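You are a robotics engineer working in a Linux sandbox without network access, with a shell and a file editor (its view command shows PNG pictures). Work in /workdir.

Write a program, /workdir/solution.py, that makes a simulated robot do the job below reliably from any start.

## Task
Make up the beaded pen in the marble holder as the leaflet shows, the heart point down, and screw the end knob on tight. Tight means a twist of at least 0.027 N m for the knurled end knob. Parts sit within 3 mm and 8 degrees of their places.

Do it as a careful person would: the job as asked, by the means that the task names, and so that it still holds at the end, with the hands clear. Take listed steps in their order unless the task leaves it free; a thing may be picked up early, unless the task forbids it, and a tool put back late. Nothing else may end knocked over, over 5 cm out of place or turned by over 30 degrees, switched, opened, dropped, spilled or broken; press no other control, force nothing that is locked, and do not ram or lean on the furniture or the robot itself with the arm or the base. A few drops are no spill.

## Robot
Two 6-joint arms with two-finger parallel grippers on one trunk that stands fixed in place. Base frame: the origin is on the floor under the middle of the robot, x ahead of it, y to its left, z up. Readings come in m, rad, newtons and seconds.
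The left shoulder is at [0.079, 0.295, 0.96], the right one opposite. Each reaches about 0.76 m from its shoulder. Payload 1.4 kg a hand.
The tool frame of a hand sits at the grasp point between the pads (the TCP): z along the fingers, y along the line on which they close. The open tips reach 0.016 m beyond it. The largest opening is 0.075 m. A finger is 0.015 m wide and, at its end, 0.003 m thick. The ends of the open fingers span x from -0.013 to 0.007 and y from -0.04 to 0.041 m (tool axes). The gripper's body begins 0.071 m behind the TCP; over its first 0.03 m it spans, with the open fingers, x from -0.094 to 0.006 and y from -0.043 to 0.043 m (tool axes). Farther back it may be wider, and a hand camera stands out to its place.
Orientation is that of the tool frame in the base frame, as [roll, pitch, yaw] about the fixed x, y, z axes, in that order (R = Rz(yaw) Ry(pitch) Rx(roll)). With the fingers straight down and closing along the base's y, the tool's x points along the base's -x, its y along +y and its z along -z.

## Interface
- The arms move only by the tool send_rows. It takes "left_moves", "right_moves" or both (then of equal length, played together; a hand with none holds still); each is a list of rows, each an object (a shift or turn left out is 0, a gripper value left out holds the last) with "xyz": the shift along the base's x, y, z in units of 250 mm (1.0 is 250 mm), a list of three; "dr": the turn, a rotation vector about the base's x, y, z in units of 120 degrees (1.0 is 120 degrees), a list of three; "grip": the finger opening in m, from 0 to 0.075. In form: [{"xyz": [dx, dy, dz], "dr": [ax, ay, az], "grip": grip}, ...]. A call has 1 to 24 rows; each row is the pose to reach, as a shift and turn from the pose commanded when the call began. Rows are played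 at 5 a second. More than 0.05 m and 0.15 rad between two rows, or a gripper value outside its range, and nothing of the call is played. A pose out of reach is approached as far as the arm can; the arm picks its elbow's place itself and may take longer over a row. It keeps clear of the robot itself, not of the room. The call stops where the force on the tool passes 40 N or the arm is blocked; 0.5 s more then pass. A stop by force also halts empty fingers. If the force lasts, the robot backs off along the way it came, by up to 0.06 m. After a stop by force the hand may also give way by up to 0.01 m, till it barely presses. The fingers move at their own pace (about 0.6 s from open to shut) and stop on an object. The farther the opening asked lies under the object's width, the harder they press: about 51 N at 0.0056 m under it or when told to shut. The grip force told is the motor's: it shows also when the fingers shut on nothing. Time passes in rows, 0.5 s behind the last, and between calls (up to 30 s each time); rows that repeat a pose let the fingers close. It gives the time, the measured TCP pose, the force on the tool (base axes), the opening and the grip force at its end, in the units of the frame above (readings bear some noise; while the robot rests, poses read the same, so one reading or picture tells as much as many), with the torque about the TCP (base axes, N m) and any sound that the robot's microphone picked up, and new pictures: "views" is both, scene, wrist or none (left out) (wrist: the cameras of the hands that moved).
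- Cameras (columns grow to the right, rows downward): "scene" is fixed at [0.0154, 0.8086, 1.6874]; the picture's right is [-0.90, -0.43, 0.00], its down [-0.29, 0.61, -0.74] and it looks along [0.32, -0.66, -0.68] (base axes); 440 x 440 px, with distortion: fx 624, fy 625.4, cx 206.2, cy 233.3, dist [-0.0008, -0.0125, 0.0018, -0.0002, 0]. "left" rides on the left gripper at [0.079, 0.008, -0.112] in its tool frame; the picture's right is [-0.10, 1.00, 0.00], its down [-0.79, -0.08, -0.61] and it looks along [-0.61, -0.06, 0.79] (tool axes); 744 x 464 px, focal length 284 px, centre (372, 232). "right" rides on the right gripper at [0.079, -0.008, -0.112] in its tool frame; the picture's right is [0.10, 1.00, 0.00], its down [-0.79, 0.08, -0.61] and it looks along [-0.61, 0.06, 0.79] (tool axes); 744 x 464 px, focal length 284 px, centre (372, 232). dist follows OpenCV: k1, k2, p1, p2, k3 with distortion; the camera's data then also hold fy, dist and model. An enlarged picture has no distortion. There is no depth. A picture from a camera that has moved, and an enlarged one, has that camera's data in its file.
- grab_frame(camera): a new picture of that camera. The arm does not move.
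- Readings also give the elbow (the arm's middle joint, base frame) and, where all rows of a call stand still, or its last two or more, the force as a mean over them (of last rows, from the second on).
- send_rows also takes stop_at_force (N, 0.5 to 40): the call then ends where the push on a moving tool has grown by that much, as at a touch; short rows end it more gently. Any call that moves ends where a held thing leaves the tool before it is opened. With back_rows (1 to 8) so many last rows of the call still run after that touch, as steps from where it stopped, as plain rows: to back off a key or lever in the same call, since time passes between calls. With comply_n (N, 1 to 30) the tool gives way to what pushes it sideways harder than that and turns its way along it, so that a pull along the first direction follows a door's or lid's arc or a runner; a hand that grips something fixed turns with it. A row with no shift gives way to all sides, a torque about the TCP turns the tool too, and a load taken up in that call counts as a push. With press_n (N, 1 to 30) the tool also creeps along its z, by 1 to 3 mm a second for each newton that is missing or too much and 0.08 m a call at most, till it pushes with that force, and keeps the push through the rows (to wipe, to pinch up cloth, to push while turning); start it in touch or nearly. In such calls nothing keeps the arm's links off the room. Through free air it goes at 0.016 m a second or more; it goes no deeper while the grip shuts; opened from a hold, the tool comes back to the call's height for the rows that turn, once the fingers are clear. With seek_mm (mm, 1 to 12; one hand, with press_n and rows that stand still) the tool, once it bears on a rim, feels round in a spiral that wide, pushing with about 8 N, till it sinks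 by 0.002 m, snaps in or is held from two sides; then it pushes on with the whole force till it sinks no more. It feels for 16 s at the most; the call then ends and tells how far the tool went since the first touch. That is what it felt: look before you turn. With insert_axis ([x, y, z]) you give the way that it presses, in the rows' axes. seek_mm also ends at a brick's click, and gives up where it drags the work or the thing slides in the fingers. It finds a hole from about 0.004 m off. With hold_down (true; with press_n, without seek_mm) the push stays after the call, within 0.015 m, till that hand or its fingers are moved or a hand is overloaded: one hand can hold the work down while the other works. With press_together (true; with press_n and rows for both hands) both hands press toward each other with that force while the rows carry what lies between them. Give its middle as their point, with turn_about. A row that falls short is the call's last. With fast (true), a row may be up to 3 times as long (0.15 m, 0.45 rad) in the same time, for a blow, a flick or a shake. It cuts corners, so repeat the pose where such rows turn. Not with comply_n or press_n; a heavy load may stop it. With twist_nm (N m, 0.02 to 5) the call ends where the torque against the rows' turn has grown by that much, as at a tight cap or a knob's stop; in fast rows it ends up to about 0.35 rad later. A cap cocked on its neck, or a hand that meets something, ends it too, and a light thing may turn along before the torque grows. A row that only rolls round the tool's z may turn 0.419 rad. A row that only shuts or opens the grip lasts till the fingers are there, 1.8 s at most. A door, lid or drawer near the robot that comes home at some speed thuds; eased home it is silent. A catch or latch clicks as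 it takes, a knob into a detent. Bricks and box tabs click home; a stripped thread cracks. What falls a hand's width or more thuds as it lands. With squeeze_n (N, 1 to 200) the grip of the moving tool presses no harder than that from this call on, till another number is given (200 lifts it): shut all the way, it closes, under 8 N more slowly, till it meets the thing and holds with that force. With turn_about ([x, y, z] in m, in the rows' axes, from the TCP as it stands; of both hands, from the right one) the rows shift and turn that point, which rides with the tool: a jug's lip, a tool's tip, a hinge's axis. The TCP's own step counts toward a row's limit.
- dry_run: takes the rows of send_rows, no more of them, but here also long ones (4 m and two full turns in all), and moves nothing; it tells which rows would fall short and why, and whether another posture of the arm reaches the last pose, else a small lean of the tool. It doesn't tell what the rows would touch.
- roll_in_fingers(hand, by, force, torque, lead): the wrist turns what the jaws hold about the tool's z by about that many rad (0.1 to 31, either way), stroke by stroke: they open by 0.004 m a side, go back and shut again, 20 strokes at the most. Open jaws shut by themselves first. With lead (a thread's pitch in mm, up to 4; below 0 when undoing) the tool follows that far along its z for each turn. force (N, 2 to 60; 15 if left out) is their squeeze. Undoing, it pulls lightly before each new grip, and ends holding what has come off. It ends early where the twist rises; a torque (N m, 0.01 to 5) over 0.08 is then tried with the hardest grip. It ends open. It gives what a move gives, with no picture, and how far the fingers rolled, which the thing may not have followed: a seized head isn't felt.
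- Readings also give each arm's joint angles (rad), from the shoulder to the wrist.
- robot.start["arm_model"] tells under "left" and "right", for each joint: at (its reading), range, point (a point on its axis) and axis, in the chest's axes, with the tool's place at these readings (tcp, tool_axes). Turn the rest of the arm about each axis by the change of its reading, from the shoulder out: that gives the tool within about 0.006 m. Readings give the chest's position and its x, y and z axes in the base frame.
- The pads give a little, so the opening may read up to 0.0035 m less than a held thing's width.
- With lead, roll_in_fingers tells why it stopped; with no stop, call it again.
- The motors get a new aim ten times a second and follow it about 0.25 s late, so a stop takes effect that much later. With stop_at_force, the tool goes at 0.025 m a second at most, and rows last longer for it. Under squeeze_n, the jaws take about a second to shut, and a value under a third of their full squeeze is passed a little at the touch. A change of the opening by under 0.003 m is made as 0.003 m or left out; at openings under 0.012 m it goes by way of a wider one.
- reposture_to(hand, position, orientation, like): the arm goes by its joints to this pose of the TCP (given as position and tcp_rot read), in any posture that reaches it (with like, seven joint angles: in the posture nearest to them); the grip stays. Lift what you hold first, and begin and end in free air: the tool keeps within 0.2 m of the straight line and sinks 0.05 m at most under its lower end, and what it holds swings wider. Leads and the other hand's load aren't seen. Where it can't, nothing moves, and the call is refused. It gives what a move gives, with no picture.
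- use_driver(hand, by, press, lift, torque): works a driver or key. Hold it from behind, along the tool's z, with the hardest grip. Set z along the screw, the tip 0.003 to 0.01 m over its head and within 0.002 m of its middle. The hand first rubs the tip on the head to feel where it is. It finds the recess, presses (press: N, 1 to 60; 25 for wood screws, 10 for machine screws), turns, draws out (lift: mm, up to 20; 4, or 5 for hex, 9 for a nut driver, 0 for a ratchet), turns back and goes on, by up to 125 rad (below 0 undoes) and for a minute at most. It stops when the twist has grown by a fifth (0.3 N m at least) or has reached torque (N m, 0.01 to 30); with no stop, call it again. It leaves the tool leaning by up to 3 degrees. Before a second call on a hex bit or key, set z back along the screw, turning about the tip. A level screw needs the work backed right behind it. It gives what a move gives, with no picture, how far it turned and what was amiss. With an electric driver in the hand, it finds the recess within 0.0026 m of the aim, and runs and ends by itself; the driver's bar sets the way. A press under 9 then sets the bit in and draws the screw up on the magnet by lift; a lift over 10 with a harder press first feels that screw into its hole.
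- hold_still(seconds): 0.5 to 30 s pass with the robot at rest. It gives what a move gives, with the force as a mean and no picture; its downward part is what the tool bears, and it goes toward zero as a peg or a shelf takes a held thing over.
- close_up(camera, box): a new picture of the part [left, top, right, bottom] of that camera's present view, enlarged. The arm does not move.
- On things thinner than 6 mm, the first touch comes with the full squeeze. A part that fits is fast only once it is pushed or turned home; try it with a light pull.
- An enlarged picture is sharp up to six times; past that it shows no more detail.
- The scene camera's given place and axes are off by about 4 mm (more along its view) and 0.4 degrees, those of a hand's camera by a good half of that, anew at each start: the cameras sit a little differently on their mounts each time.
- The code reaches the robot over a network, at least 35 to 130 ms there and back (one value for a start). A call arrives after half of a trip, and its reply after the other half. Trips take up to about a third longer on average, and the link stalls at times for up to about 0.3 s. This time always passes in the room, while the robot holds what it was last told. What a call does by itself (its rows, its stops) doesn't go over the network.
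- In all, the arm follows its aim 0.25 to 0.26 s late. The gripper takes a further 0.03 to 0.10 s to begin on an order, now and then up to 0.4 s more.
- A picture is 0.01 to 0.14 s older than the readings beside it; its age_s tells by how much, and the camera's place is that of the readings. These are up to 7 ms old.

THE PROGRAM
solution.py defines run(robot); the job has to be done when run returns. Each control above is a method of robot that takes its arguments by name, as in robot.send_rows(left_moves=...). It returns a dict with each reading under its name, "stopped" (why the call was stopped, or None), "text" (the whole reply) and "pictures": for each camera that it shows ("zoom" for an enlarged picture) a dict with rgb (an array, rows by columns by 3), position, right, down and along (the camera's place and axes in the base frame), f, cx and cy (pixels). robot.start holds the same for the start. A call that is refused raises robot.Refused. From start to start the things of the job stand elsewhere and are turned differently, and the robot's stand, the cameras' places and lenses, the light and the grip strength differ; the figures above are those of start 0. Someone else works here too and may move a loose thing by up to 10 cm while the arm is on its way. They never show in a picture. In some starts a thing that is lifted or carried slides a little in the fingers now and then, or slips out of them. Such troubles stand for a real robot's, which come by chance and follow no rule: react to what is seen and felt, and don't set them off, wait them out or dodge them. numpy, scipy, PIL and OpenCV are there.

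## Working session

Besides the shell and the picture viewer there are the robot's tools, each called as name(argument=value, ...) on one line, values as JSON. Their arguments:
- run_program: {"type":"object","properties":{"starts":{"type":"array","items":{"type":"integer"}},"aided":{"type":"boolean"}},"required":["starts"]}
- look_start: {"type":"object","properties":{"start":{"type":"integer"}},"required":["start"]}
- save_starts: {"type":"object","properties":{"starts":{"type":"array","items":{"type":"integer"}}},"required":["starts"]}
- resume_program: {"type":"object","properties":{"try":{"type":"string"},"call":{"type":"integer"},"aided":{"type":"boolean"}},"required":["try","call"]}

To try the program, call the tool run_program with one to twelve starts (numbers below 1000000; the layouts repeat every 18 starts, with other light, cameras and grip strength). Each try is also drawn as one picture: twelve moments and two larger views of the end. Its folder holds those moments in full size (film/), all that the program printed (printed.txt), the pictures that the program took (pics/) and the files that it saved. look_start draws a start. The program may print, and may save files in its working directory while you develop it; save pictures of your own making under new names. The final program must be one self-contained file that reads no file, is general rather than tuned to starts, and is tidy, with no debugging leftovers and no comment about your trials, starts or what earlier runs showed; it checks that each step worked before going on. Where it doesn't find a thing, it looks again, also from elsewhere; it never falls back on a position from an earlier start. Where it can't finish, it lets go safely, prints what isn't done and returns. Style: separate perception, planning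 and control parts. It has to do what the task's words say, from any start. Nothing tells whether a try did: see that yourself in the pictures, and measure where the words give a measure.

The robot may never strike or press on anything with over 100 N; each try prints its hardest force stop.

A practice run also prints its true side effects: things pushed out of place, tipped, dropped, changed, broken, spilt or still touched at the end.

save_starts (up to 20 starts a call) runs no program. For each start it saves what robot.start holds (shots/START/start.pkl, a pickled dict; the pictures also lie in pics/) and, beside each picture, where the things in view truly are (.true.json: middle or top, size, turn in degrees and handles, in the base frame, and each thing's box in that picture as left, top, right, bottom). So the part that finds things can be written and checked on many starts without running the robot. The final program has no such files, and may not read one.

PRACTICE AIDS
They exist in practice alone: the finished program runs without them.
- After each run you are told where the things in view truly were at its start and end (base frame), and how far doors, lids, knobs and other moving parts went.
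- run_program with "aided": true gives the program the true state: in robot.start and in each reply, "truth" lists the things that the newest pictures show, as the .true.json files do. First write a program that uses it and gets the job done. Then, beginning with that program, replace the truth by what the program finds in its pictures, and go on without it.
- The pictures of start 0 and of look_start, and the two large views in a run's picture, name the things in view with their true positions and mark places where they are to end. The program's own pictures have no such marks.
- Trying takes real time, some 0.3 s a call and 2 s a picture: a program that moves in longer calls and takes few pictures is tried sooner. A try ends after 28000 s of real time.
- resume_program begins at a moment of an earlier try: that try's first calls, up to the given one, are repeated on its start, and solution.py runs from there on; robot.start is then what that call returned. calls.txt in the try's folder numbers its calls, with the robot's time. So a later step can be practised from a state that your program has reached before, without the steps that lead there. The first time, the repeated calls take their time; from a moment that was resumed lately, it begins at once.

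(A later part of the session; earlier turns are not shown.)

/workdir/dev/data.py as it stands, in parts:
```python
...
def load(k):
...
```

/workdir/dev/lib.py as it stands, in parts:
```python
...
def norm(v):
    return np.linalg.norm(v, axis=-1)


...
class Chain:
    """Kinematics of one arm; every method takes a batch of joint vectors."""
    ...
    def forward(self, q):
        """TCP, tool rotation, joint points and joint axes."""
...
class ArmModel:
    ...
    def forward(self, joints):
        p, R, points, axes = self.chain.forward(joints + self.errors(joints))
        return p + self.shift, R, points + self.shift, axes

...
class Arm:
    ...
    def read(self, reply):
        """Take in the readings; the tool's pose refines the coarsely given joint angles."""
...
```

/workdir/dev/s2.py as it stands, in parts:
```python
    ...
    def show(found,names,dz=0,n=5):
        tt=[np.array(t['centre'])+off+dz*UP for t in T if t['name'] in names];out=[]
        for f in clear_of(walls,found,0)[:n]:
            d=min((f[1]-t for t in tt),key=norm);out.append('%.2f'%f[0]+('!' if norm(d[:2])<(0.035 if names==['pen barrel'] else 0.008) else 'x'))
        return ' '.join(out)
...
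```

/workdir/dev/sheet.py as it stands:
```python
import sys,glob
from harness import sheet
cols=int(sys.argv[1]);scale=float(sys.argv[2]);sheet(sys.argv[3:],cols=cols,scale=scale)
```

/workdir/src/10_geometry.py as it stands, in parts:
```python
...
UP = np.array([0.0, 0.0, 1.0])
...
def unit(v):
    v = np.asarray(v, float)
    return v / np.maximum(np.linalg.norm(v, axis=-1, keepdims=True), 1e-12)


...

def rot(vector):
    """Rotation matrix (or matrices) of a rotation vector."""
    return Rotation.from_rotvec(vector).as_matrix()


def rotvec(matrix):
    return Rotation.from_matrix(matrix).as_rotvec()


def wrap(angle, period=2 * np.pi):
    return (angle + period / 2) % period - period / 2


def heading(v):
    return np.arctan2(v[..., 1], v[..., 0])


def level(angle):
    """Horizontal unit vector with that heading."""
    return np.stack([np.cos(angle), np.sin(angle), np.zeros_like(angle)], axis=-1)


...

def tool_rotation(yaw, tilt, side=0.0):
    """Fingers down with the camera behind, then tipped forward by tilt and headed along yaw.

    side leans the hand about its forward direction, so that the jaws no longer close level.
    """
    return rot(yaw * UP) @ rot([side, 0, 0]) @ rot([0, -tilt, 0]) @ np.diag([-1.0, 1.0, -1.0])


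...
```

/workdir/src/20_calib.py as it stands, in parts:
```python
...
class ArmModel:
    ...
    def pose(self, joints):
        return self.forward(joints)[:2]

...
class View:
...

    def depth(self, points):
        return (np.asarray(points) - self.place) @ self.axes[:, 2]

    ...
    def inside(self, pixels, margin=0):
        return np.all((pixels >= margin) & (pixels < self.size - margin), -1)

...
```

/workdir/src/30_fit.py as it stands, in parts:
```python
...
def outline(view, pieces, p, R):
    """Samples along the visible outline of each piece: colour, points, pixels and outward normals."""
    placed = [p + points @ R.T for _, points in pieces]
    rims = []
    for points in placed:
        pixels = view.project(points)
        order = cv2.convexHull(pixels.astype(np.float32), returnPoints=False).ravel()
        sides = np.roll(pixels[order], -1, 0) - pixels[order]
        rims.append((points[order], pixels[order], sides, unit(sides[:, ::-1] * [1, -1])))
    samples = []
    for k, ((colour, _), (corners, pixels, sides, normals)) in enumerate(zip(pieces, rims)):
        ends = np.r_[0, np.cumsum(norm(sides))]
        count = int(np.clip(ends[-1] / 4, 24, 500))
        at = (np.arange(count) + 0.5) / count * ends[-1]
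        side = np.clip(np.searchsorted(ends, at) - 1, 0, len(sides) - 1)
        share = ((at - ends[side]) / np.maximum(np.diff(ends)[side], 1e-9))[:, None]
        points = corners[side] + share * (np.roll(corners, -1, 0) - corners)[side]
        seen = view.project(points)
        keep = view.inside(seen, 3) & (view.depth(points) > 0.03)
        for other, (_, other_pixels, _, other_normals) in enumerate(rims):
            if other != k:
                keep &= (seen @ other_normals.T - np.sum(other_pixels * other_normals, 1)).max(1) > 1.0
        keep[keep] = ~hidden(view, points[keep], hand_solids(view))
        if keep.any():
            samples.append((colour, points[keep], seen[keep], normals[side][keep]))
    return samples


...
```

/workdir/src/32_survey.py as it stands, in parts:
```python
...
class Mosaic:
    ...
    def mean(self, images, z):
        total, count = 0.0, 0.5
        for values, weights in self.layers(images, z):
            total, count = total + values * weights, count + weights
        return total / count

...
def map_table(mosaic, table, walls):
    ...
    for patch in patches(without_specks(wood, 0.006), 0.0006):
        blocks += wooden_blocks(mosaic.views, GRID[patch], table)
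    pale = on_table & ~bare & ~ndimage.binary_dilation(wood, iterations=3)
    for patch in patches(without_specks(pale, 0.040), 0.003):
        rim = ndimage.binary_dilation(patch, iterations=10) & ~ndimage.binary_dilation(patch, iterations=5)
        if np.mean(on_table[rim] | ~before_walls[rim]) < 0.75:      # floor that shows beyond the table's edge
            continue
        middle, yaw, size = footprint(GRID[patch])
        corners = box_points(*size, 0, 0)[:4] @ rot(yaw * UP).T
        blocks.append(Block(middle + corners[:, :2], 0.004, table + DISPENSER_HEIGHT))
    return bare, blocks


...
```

View /workdir/scenes1.png

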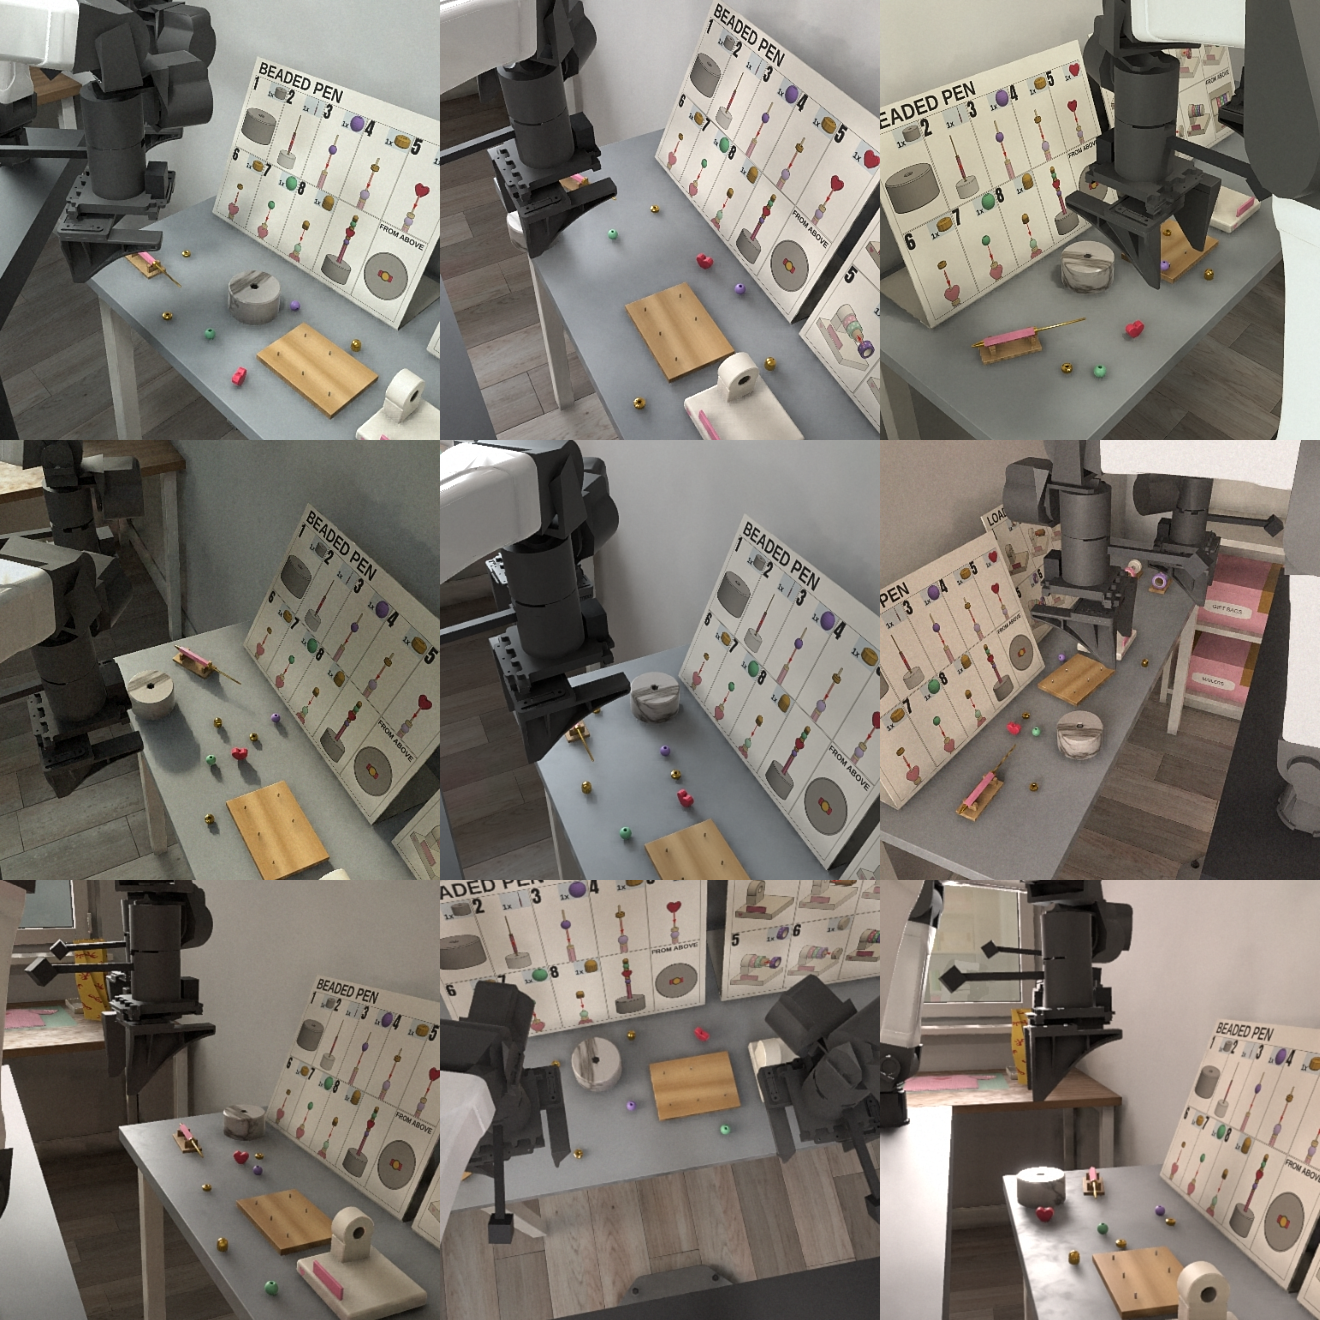

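```bash
cd /workdir; ls runs; ls runs/009_start3 runs/010* runs/011* | head -80; cd runs/009_start3; python3 /workdir/dev/sheet.py 3 0.6 marble0.png marble1.png pen1.png purple0.png purple1.png gold0.png gold1.png heart0.png heart1.png knurled0.png knurled1.png pen0.png
```

```text
002_start1
003_start1
004_start1
005_start1
006_start18
006_start19
006_start20
006_start21
006_start22
006_start23
006_start24
006_start25
006_start26
007_start27
007_start28
007_start29
007_start30
007_start31
007_start32
007_start33
007_start34
007_start35
008_start3
009_start3
010_start3
011_start3
012_start3
013_start3
014_start3
015_start3
016_start3
017_start3
018_start3
019_start3
020_start3
021_start3
022_start3
023_start3
024_start3
025_start3
runs/009_start3:
calls.txt
film
film.png
gold0.png
gold0.view
gold1.png
gold1.view
heart0.png
heart0.view
heart1.png
heart1.view
knurled0.png
knurled0.view
knurled1.png
knurled1.view
marble0.png
marble0.view
marble1.png
marble1.view
pen0.png
pen0.view
pen1.png
pen1.view
pics
printed.txt
purple0.png
purple0.view
purple1.png
purple1.view
solution.py
survey.pkl

runs/010_start3:
calls.txt
film
film.png
log.txt
printed.txt
solution.py

runs/011_start3:
calls.txt
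film
film.png
g0.png
g0.view
g1.png
g1.view
g2.png
g2.view
g3.png
g3.view
g4.png
g4.view
h0.png
h0.view
h1.png
h1.view
h2.png
h2.view
h3.png
h3.view
h4.png
h4.view
pics
printed.txt
solution.py
```

View /workdir/a.png

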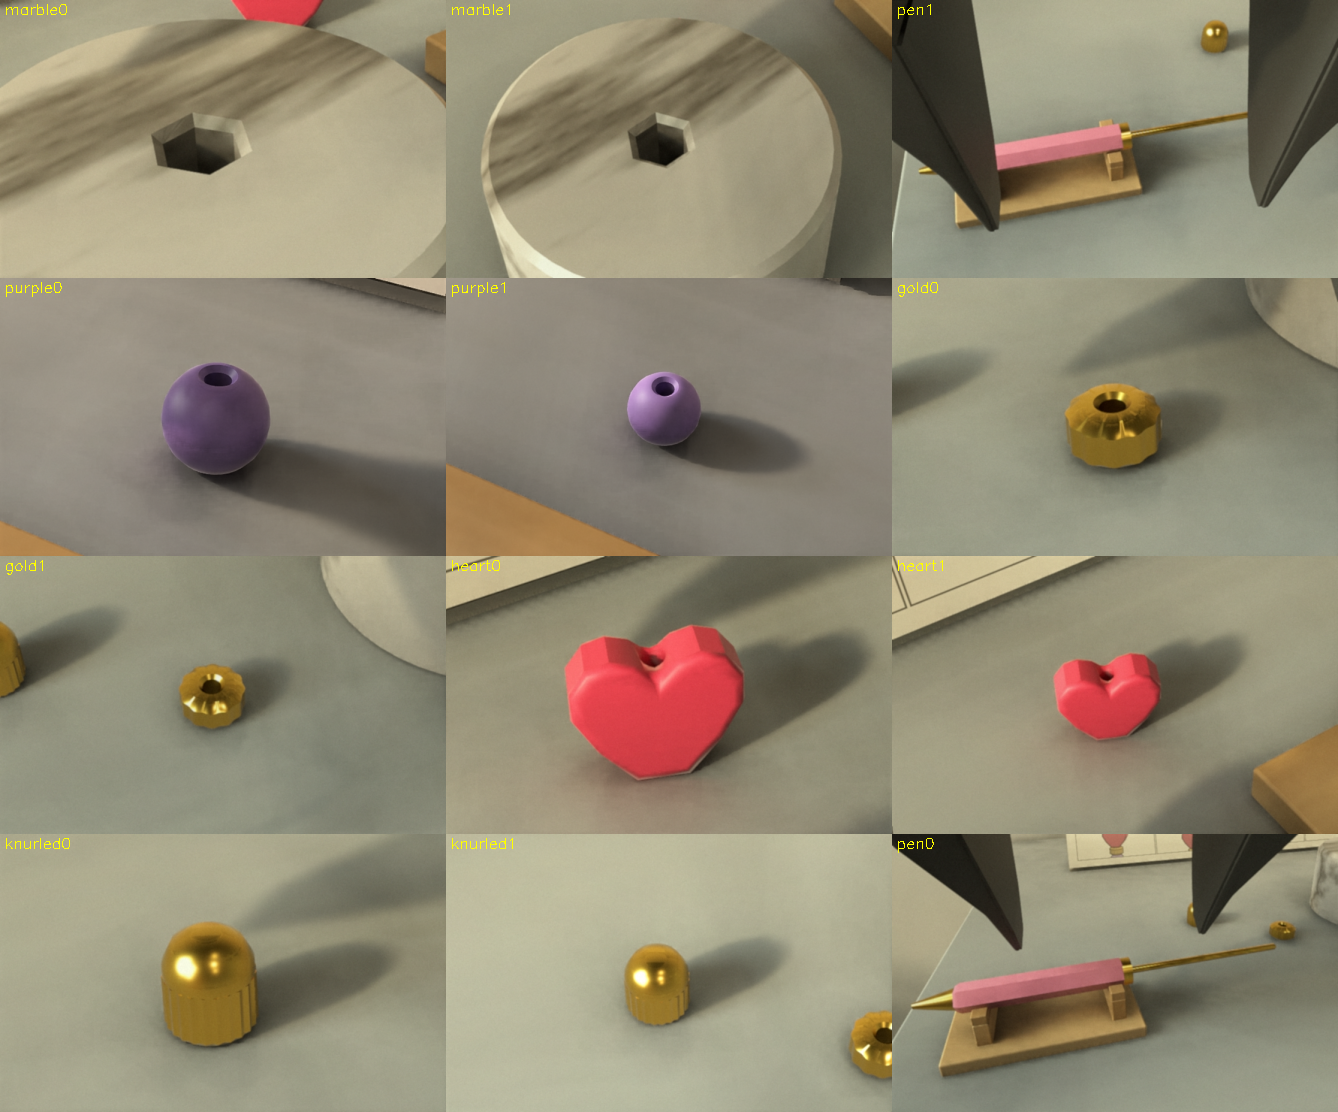

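```bash
cd /workdir; cat build.sh; python3 - <<'EOF'
import pickle,numpy as np,sys
sys.path.insert(0,'/workdir/dev')
from lib import *
st=pickle.load(open('shots/0/start.pkl','rb'))
c=Chain(st,'left');np.set_printoptions(precision=3,suppress=True)
print(c.limits);print(c.points);print(c.axes);print(c.rest)
for q2 in np.arange(1.5,3.2,0.15):
    q=c.rest.copy();q[2]=q2;P=c.forward(q)[2];print(round(q2,2),round(norm(P[3]-P[1]),4),end=' | ')
print();print(st.keys());print(st['text'][:1500] if 'text' in st else '')
EOF
tail -5 runs/025_start3/calls.txt; head -30 runs/025_start3/printed.txt; ls runs/025_start3 runs/025_start3/pics | head -20
```

```text
#!/bin/bash
cd /workdir
python3 - "$@" <<'P'
import glob,sys
parts=[open(f).read().strip('\n') for f in sorted(glob.glob('src/*.py'))]
open('dev/lib.py','w').write('\n\n\n'.join(parts)+'\n')
P
[[-2.583  3.019]
 [-1.536  2.059]
 [ 0.035  3.054]
 [-1.536  1.536]
 [ 0.035  3.107]
 [-2.059  2.059]]
[[0.06  0.3   0.919]
 [0.079 0.295 0.96 ]
 [0.126 0.283 1.22 ]
 [0.37  0.221 1.213]
 [0.409 0.211 1.14 ]
 [0.37  0.221 1.104]]
[[ 0.     0.    -1.   ]
 [ 0.246  0.969  0.   ]
 [ 0.246  0.969  0.   ]
 [ 0.246  0.969  0.   ]
 [ 0.969 -0.246  0.005]
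 [-0.005  0.002  1.   ]]
[0.248 0.181 1.654 1.301 1.57  0.246]
1.5 0.4172 | 1.65 0.3932 | 1.8 0.3671 | 1.95 0.3388 | 2.1 0.3087 | 2.25 0.2769 | 2.4 0.2435 | 2.55 0.2088 | 2.7 0.1729 | 2.85 0.136 | 3.0 0.0985 | 3.15 0.0607 | 
dict_keys(['stopped', 'text', 'time', 'left_position', 'left_tcp_rot', 'left_force', 'left_moment', 'left_grip_width', 'left_gripper_force', 'left_joint angles', 'left_elbow', 'right_position', 'right_tcp_rot', 'right_force', 'right_moment', 'right_grip_width', 'right_gripper_force', 'right_joint angles', 'right_elbow', 'chest position', 'chest axes', 'pictures', 'arm_model'])
time: 0.0
left_position: [0.327, 0.221, 0.973]
left_tcp_rot: [-3.14, 0.005, 3.14]
left_force: [-0.5, 0.5, -0.1]
left_moment: [-0.03, 0.01, -0.02]
left_grip_width: 0.075
left_gripper_force: 0.1
left_joint angles: [0.248, 0.182, 0.0, 1.655, 1.302, 1.571, 0.246]
left_elbow: [0.1259, 0.283, 1.22]
right_position: [0.2863, -0.4301, 0.9701]
right_tcp_rot: [-3.129, 0.002, 3.138]
right_force: [0.7, -0.5, 0.4]
right_moment: [-0.03, -0.03, 0.02]
right_grip_width: 0.075
right_gripper_force: 0.1
right_joint angles: [-0.443, 0.099, 0.0, 1.761, 1.276, 1.581, -0.44]
right_elbow: [0.1018, -0.32, 1.223]
chest position: [-0.0, -0.0002, 0.9599]
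chest axes: [[1.0, 0.0, 0.0], [0.0, 1.0, 0.0], [0.0, 0.0, 1.0]]
490 882.4 s send_rows
491 885.2 s send_rows
492 885.3 s grab_frame
493 887.1 s send_rows
494 887.2 s grab_frame
0 0.02 -35 0.1 None [ -6.3  -0.2   6.   -0.9 -11.5  -7.4] [0.01, -0.01, 0.07] 126.0 -55.0 9.0 []
0 0.02 -35 0.0 None [-3.1 -2.1  3.3 -0.9 -5.5 -7.4] [0.04, -0.05, 0.08] 126.0 -55.0 9.0 []
0 0.03 -35 0.0 None [-4.9 -1.8 -1.1  2.5 -7.  -8.5] [0.04, -0.09, 0.07] 126.0 -55.0 9.0 []
3 0.02 -24 5.3 stopped in row 7 (left hand): the torque grew by the amount asked; the commanded pose is now the measured one [ -19.2    4.8   10.2    7.3  -84.  -184.5] [-0.06, -0.03, -0.03] 124.0 -57.0 9.0 ['stopped in row 7 (left hand): the torque grew by the amount asked; the commanded pose is now the measured one']
3 0.03 -34 3.5 None [ -3.5   1.    7.7  -2.3  -6.1 -10.9] [0.0, -0.04, 0.1] 122.0 -59.0 9.0 []
5 0.02 -13 7.5 stopped in row 4 (left hand): the torque grew by the amount asked; the commanded pose is now the measured one [ -29.5    1.    13.9  -13.2 -172.5 -372.5] [-0.01, -0.06, -0.01] 120.0 -60.0 9.0 ['stopped in row 4 (left hand): the torque grew by the amount asked; the commanded pose is now the measured one']
5 0.03 -35 4.8 None [-4.5  7.4  2.6  7.1 -4.7 -8.8] [0.03, -0.02, 0.09] 120.0 -60.0 9.0 []
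8 0.03 -35 5.6 None [ -5.6   8.    2.3   7.   -9.8 -13.1] [0.04, 0.0, 0.08] 120.0 -60.0 9.0 []
8 0.05 -34 5.1 None [ -2.2   8.4   4.8   2.7  -3.6 -10.8] [0.04, -0.05, 0.04] 120.0 -60.0 9.0 []
12 0.03 -12 14.0 stopped in row 3 (left hand): the torque grew by the amount asked; the commanded pose is now the measured one [ -31.3    4.6   16.2  -17.5 -187.1 -398.8] [0.03, -0.02, 0.02] 118.0 -62.0 9.0 ['stopped in row 3 (left hand): the torque grew by the amount asked; the commanded pose is now the measured one']
12 0.05 -35 12.4 None [ -3.2   9.    0.7  11.3  -1.6 -12.3] [-0.01, -0.05, 0.09] 118.0 -62.0 9.0 []
12 0.08 -34 13.2 None [ -3.3   4.4  -0.6   9.    2.3 -13.1] [-0.01, 0.02, 0.07] 118.0 -63.0 9.0 []
20 0.03 -14 16.2 stopped in row 4 (left hand): the torque grew by the amount asked; the commanded pose is now the measured one [ -27.7    4.    11.5  -10.6 -164.2 -360.7] [-0.01, -0.04, -0.01] 118.0 -62.0 9.0 ['stopped in row 4 (left hand): the torque grew by the amount asked; the commanded pose is now the measured one']
20 0.05 -34 16.1 None [ -6.6   9.4  -1.1   7.1 -10.3 -15. ] [0.03, 0.03, 0.1] 118.0 -63.0 9.0 []
20 0.08 -35 17.0 None [-5.9  8.8  3.8  4.1 -9.7 -8.5] [0.02, -0.01, 0.08] 117.0 -63.0 9.0 []
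20 0.12 -34 18.5 None [ -6.2   8.9   3.    2.9 -11.9 -11.5] [0.04, 0.03, 0.07] 119.0 -62.0 9.0 []
35 0.12 -34 33.7 None [ -6.2   9.9   0.7  -1.3 -18.5 -14.1] [0.02, -0.05, 0.06] 94.0 -86.0 6.0 []
35 0.2 -34 33.7 None [ -2.9   4.9   3.8  -6.2 -12.1 -21. ] [-0.06, -0.04, 0.13] 41.0 -139.0 5.0 []
60 0.3 -34 57.4 None [ -1.1   7.8   0.6  -2.1  -5.8 -16.4] [-0.08, 0.05, 0.13] 37.0 -144.0 1.0 []
runs/025_start3:
calls.txt
film
film.png
pics
printed.txt
solution.py

runs/025_start3/pics:
405_right.json
405_right.png
413_right.json
413_right.png
421_right.json
421_right.png
427_right.json
427_right.png
434_right.json
434_right.png
444_right.json
```

```bash
cd /workdir; cp -r src src_old; 
cat > src/00_head.py <<'EOF'
"""Make up the beaded pen in the marble holder.

The hand cameras first calibrate both arms and map the table. Then one hand fetches each part while the
other hand's camera watches from the side, so that the part can be lined up with the socket or the rod.
"""

import copy
import functools
import itertools
from dataclasses import dataclass, field, replace

import cv2
import numpy as np
from scipy import ndimage
from scipy.sparse.csgraph import dijkstra
from scipy.spatial import ConvexHull
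from scipy.spatial.transform import Rotation


class Setback(Exception):
    """A step did not work out; a fresh look at the table may mend it."""
EOF
python3 - <<'EOF'
import re
s=open('/workdir/src/10_geometry.py').read()
s=s.replace('''def rot(vector):
    """Rotation matrix (or matrices) of a rotation vector."""
    return Rotation.from_rotvec(vector).as_matrix()


def rotvec(matrix):
    return Rotation.from_matrix(matrix).as_rotvec()
''','''def rot(vector):
    """Rotation matrix (or matrices) of a rotation vector."""
    vector = np.array(vector, float)
    return Rotation.from_rotvec(vector.reshape(-1, 3)).as_matrix().reshape(vector.shape + (3,))


def rotvec(matrix):
    return Rotation.from_matrix(np.reshape(matrix, (-1, 3, 3))).as_rotvec().reshape(np.shape(matrix)[:-1])


def spin(yaw):
    """Rotation (or rotations) about the upright."""
    return rot(np.multiply.outer(yaw, UP))


def apply(R, v):
    """Each vector turned by its rotation."""
    return np.einsum("...ij,...j->...i", R, v)
''')
s=s.replace('''def tool_rotation(yaw, tilt, side=0.0):
    """Fingers down with the camera behind, then tipped forward by tilt and headed along yaw.

    side leans the hand about its forward direction, so that the jaws no longer close level.
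    """
    return rot(yaw * UP) @ rot([side, 0, 0]) @ rot([0, -tilt, 0]) @ np.diag([-1.0, 1.0, -1.0])
''','''def tool_rotation(yaw, tilt):
    """Fingers down with the camera behind, then tipped forward by tilt and headed along yaw."""
    return spin(yaw) @ rot(np.multiply.outer(tilt, [0, -1, 0])) @ np.diag([-1.0, 1.0, -1.0])


def combinations_of(*lists):
    """Arrays that run through every combination of the lists' items together."""
    picks = np.indices([len(items) for items in lists]).reshape(len(lists), -1)
    return [np.asarray(items)[pick] for items, pick in zip(lists, picks)]
''')
open('/workdir/src/10_geometry.py','w').write(s)
EOF
cat > src/15_shapes.py <<'EOF'
# =============================================================================
# Shapes of the parts, the hand and the things around them
# =============================================================================


def turned_solid(profile, sides=48):
    """Points on a solid of revolution about z, from (radius, z) pairs in mm."""
    ring = level(np.arange(sides) * 2 * np.pi / sides)
    return np.vstack([radius * ring + z * UP for radius, z in profile]) / 1000


def dome(radius, base, rise, angles):
    return [(radius * np.cos(a), base + rise * np.sin(a)) for a in np.radians(angles)]


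def heart_lobe(sign):
    """One convex half of the heart, whose faces look along y."""
    rim = np.array([(0, -10), (4.5, -10), (9.3, -5.0), (12.3, -0.5), (13, 3.5), (12.3, 6.8), (9.8, 9.3),
                    (6.3, 10), (2.8, 8.9), (0, 6.3)])
    face = rim + (rim[:, :1] > 0) * unit((5, 1) - rim) * 1.0
    return np.array([(sign * x, side * y, z) for outline, y in ((rim, 4.3), (face, 5.5))
                     for x, z in outline for side in (1, -1)]) / 1000


def barrel_pieces(foot=-64, rod_foot=10):
    """The barrel's six-sided body, collar and rod; foot and rod_foot tell in mm where they begin to show."""
    body = turned_solid([(4.6 if foot == -64 else 5.77, foot), (5.77, foot + 2), (5.77, 6)], 6)[:, [1, 0, 2]]
    return (("pink", body), ("gold", turned_solid([(5.5, 6), (5.5, 10)], 24)),
            ("gold", turned_solid([(1.3, rod_foot), (1.3, 78.4), (0.7, 79)], 16)))


def all_round(width, height=0.0):
    return tuple((angle, width, height, 0.0) for angle in range(0, 360, 15))


@dataclass(frozen=True, eq=False)
class Kind:
    """A sort of part. Its frame has z along the bore, pointing up in the finished pen."""

    name: str
    pieces: tuple           # convex pieces of its outline, as (colour, points)
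    height: float
    squeeze: float          # N
    grips: tuple            # (hand's heading in degrees, width between the pads, height on the part, drawback)
    rests: tuple            # ways to lie, as (turn from upright, degrees of yaw after which it looks the same)
    tilts: tuple = tuple(range(-30, 80, 5))     # degrees by which a hand may lean against the bore
    reversible: bool = False
    soft: bool = False

    @property
    def colour(self):
        return self.pieces[0][0]

    @property
    def points(self):
        return np.vstack([points for _, points in self.pieces])

    @property
    def is_ball(self):
        return self.pieces[0][1] is BALL


UPRIGHT, ON_SIDE = (0, 0, 0), (0, np.pi / 2, 0)
BALL = turned_solid(dome(8, 0, 8, np.linspace(-61, 61, 15)))
PURPLE = Kind("purple bead", (("purple", BALL),), 0.014, 1, all_round(0.016), ((UPRIGHT, 0),),
              reversible=True, soft=True)
GREEN = replace(PURPLE, name="green bead", pieces=(("green", BALL),))
SPACER = Kind("gold spacer", (("gold", turned_solid([(3.3, -4), (6.85, -2.3), (6.85, 2.3), (3.3, 4)])),),
              0.008, 5, all_round(0.014), ((UPRIGHT, 0), (ON_SIDE, 180)), reversible=True)
HEART = Kind("heart bead", (("red", heart_lobe(1)), ("red", heart_lobe(-1))), 0.020, 1,
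             ((0, 0.011, 0.0, 0.0), (180, 0.011, 0.0, 0.0), (90, 0.026, 0.0035, 0.6), (270, 0.026, 0.0035, 0.6)),
             ((UPRIGHT, 180), ((np.pi / 2, 0, 0), 360), ((0, 0.88, 0), 360), ((np.pi, 0, 0), 180)), soft=True)
KNOB = Kind("end knob", (("gold", turned_solid([(6.3, -8), (6.9, -7.4)] + dome(6.9, 1.5, 6.5, range(0, 90, 11)))),),
            0.016, 5, all_round(0.014, -0.003), ((UPRIGHT, 0), (ON_SIDE, 360)))
BARREL = Kind("pen barrel", barrel_pieces() + (("gold", turned_solid([(0.6, -79), (4.0, -64)], 24)),), 0.158, 25,
              tuple((angle, 0.010 if angle % 60 else 0.0115, -0.025, 0.0) for angle in range(0, 360, 30)),
              ((ON_SIDE, 360),), tilts=(70, 75))
BEADS = (PURPLE, SPACER, HEART, SPACER, GREEN)      # from the collar up, as the leaflet shows them

COLLAR_TOP, ROD_TOP = 0.010, 0.079                  # in the barrel's frame
HOLDER_RADIUS, HOLDER_HEIGHT, SOCKET_DEPTH = 0.040, 0.044, 0.036
HOLDER = turned_solid([(42, 2), (42, -44)])         # about the socket's mouth, a little enlarged


def stack_top(count):
    """Height in the barrel's frame up to which so many beads fill the rod."""
    return COLLAR_TOP + sum(kind.height for kind in BEADS[:count])


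def pen_pieces(count):
    """What shows of the pen in the holder with so many beads on. The heart spins freely, so it only hides things."""
    pieces = barrel_pieces(1000 * (SOCKET_DEPTH - BARREL.height / 2), 1000 * stack_top(count))
    for k, kind in enumerate(BEADS[:count]):
        colour, points = (None, turned_solid([(6, -10), (13, 0), (13, 10)], 16)) if kind is HEART else kind.pieces[0]
        pieces += ((colour, points + (stack_top(k) + kind.height / 2) * UP),)
    return pieces


def hand_pieces(opening):
    """The fingers and the body of a hand, as convex point sets in its tool frame."""
    def slab(stations):
        return np.array([(x, y, z) for z, back, front, inner, outer in stations
                         for x in (back, front) for y in (inner, outer)]) / 1000

    tip, knee = (17, -5, 7, 0, 3), (-3, -23, 7, 0, 7)
    neck, heel = (-33, -50, 7, 0, 22), [(-50, -94, 7, 0, 28), (-62, -94, 7, 0, 28)]
    finger = [slab([tip, knee]), slab([knee, neck]), slab([neck] + heel)]
    fingers = [(piece + [0, opening / 2, 0]) * [1, side, 1] for side in (1, -1) for piece in finger]
    rail = slab([(-60, -94, 7, -46, 46), (-88, -94, 7, -46, 46)])
    motor = turned_solid([(31, -88), (31, -200)], 8) + [-0.044, 0, 0]
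    return fingers + [rail, motor]
EOF
cat > src/17_obstacles.py <<'EOF'
def box_points(length, width, bottom, top):
    return np.array([(x * length / 2, y * width / 2, z)
                     for z in (bottom, top) for x, y in ((1, 1), (-1, 1), (-1, -1), (1, -1))])


BOARD = box_points(0.136, 0.100, 0.0, 0.010)
BOARD_PEGS = np.array([(x, y, 0.017) for x in (-0.046, 0.0, 0.046) for y in (-0.028, 0.028)])
REST_HEIGHT, REST_BED, DISPENSER_HEIGHT = 0.020, 0.009, 0.082      # REST_BED: from the barrel down to the rest's plate
FAR = 0.08                                                          # larger gaps are not told apart


@dataclass(eq=False)
class Block:
    """An upright obstacle over a convex footprint, given by its corners and a rounding radius."""

    corners: np.ndarray
    radius: float
    top: float

    def aside(self, points):
        """Level distance of each point from the footprint; below zero inside."""
        corners = np.atleast_2d(self.corners)[:, :2]
        sides = np.roll(corners, -1, 0) - corners
        offsets = points[..., None, :2] - corners
        shares = np.clip(np.sum(offsets * sides, -1) / np.maximum(np.sum(sides ** 2, -1), 1e-12), 0, 1)
        distance = norm(offsets - shares[..., None] * sides).min(-1)
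        if len(corners) > 2:
            turns = sides[:, 0] * offsets[..., 1] - sides[:, 1] * offsets[..., 0]
            distance = np.where((turns > 0).all(-1) | (turns < 0).all(-1), -distance, distance)
        return distance - self.radius

    def gap(self, points):
        """Distance of each point from the block; below zero inside."""
        corners, margin = np.atleast_2d(self.corners), self.radius + 2 * FAR
        near = points[..., 2] < self.top + 2 * FAR
        for k in (0, 1):
            near &= (points[..., k] > corners[:, k].min() - margin) & (points[..., k] < corners[:, k].max() + margin)
        aside, above = self.aside(points[near]), points[near][:, 2] - self.top
        gaps = np.full(points.shape[:-1], 2 * FAR)
        gaps[near] = np.where((aside > 0) & (above > 0), np.hypot(aside, above), np.maximum(aside, above))
        return gaps


@dataclass(eq=False)
class Wall:
    """A sheet and all that is behind it."""

    middle: np.ndarray
    normal: np.ndarray
    half_width: float = np.inf

    def gap(self, points):
        offsets = points - self.middle
        beside = np.abs(offsets @ unit(np.cross(self.normal, UP))) - self.half_width
        return np.maximum(offsets @ self.normal, beside)


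@dataclass(eq=False)
class Part:
    """A part and where it is. While it is only sighted, its kind is a guess from its colour."""

    kind: Kind
    p: np.ndarray
    R: np.ndarray = field(default_factory=lambda: np.eye(3))
    identified: bool = False

    @property
    def points(self):
        return self.p + self.kind.points @ self.R.T

    @property
    def axis(self):
        return self.R[:, 2]

    @property
    def foot(self):
        return self.points[:, 2].min()

    def at(self, height):
        """The point on its axis at that height in its own frame."""
        return self.p + height * self.axis

    @property
    def block(self):
        points = self.points
        if self.kind is BARREL:
            return Block(np.array([self.at(-ROD_TOP), self.at(ROD_TOP)]), 0.006, points[:, 2].max())
        doubt = 0.0 if self.identified else 0.004
        return Block(self.p, norm((points - self.p)[:, :2]).max() + doubt, points[:, 2].max() + doubt)


@dataclass(eq=False)
class Load:
    """A part in a hand: its place and turn in the tool frame, and the hand's turn when it was picked up."""

    kind: Kind
    offset: np.ndarray
    turn: np.ndarray
    width: float
    picked_with: np.ndarray

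    def part(self, p, R):
        return Part(self.kind, p + R @ self.offset, R @ self.turn, True)

    def tool_pose(self, p, R):
        """The pose (or poses) of the tool that gives the part this pose."""
        tool = R @ self.turn.T
        return p - tool @ self.offset, tool


@dataclass(eq=False)
class Scene:
    """What is known of the table."""

    table: float
    walls: list
    blocks: list = field(default_factory=list)
    bare: np.ndarray = None         # mask of the free table on the grid
    holder: np.ndarray = None       # the socket's mouth
    parts: list = field(default_factory=list)
    pen: Part = None                # the barrel, once it stands in the holder
    soundings: list = field(default_factory=list)       # points measured on the table's top

    def obstacles(self, without=()):
        things = self.walls + self.blocks + [part.block for part in self.parts if part not in without]
        if self.holder is not None:
            things.append(Block(self.holder, HOLDER_RADIUS + 0.002, self.holder[2]))
        if self.pen and self.pen not in without:
            things.append(Block(self.pen.at(0.04), 0.014, self.pen.at(ROD_TOP + KNOB.height)[2]))
        return [thing for thing in things if thing not in without]

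    def table_at(self, point):
        """The table's height as measured near a place."""
        soundings = np.array(self.soundings + [np.r_[self.holder[:2], self.table]])
        return np.average(soundings[:, 2], weights=1 / (norm((soundings - point)[:, :2]) + 0.03) ** 2)

    def support(self, part):
        """The block on which a part lies, or None for the table."""
        under = [block for block in self.blocks if block.corners.ndim > 1 and block.aside(part.at(
            part.kind.grips[0][2])) < 0 and part.foot > (self.table + min(block.top, self.table + 0.014)) / 2]
        return min(under, key=lambda block: abs(block.top - part.foot), default=None)
EOF
python3 - <<'EOF'
s=open('/workdir/src/20_calib.py').read()
s=s.replace('''    def depth(self, points):''','''    def shifted(self, pixels):
        """The same picture, taken to be displaced by that much."""
        view = copy.copy(self)
        view.centre = self.centre + pixels
        return view

    def depth(self, points):''')
open('/workdir/src/20_calib.py','w').write(s)
s=open('/workdir/src/30_fit.py').read()
s=s.replace('''    """Samples along the visible outline of each piece: colour, points, pixels and outward normals."""
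    placed = [p + points @ R.T for _, points in pieces]
''','''    """Samples along the visible outline of each piece: colour, points, pixels and outward normals.

    A piece without a colour only hides others.
    """
    placed = [p + points @ R.T for _, points in pieces]
    distances = [norm(points.mean(0) - view.place) for points in placed]
''')
s=s.replace('''        ends = np.r_[0, np.cumsum(norm(sides))]
''','''        if colour is None:
            continue
        ends = np.r_[0, np.cumsum(norm(sides))]
''')
s=s.replace('''            if other != k:
''','''            if other != k and (pieces[other][0] == colour or distances[other] < distances[k]):
''')
open('/workdir/src/30_fit.py','w').write(s)
s=open('/workdir/src/32_survey.py').read()
s=s.replace("rot(yaw * UP)","spin(yaw)")
open('/workdir/src/32_survey.py','w').write(s)
EOF
./build.sh; python3 dev/s2.py /workdir/a.png 3 9
```

```text
3 | bar 0.68x 0.63! 0.29x | pu 0.52! | gr 0.56! 0.08x | re 0.45! 0.27x | go 0.46! 0.42! 0.40! 0.27x 0.09x 0.09x 0.08x
     1 1 [21.] [0.89, 0.19, 0.16] [-1.  1.  1.] 10 8.8 2.1
9 | bar 0.67! 0.62x | pu 0.46! 0.35x | gr 0.58! | re 0.46! 0.26x | go 0.43! 0.42! 0.38! 0.20x 0.16x 0.10x 0.09x
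     3 1 [20.] [0.61, 0.15, 0.12] [-2.  3. -1.] 10 7.6 1.3
```

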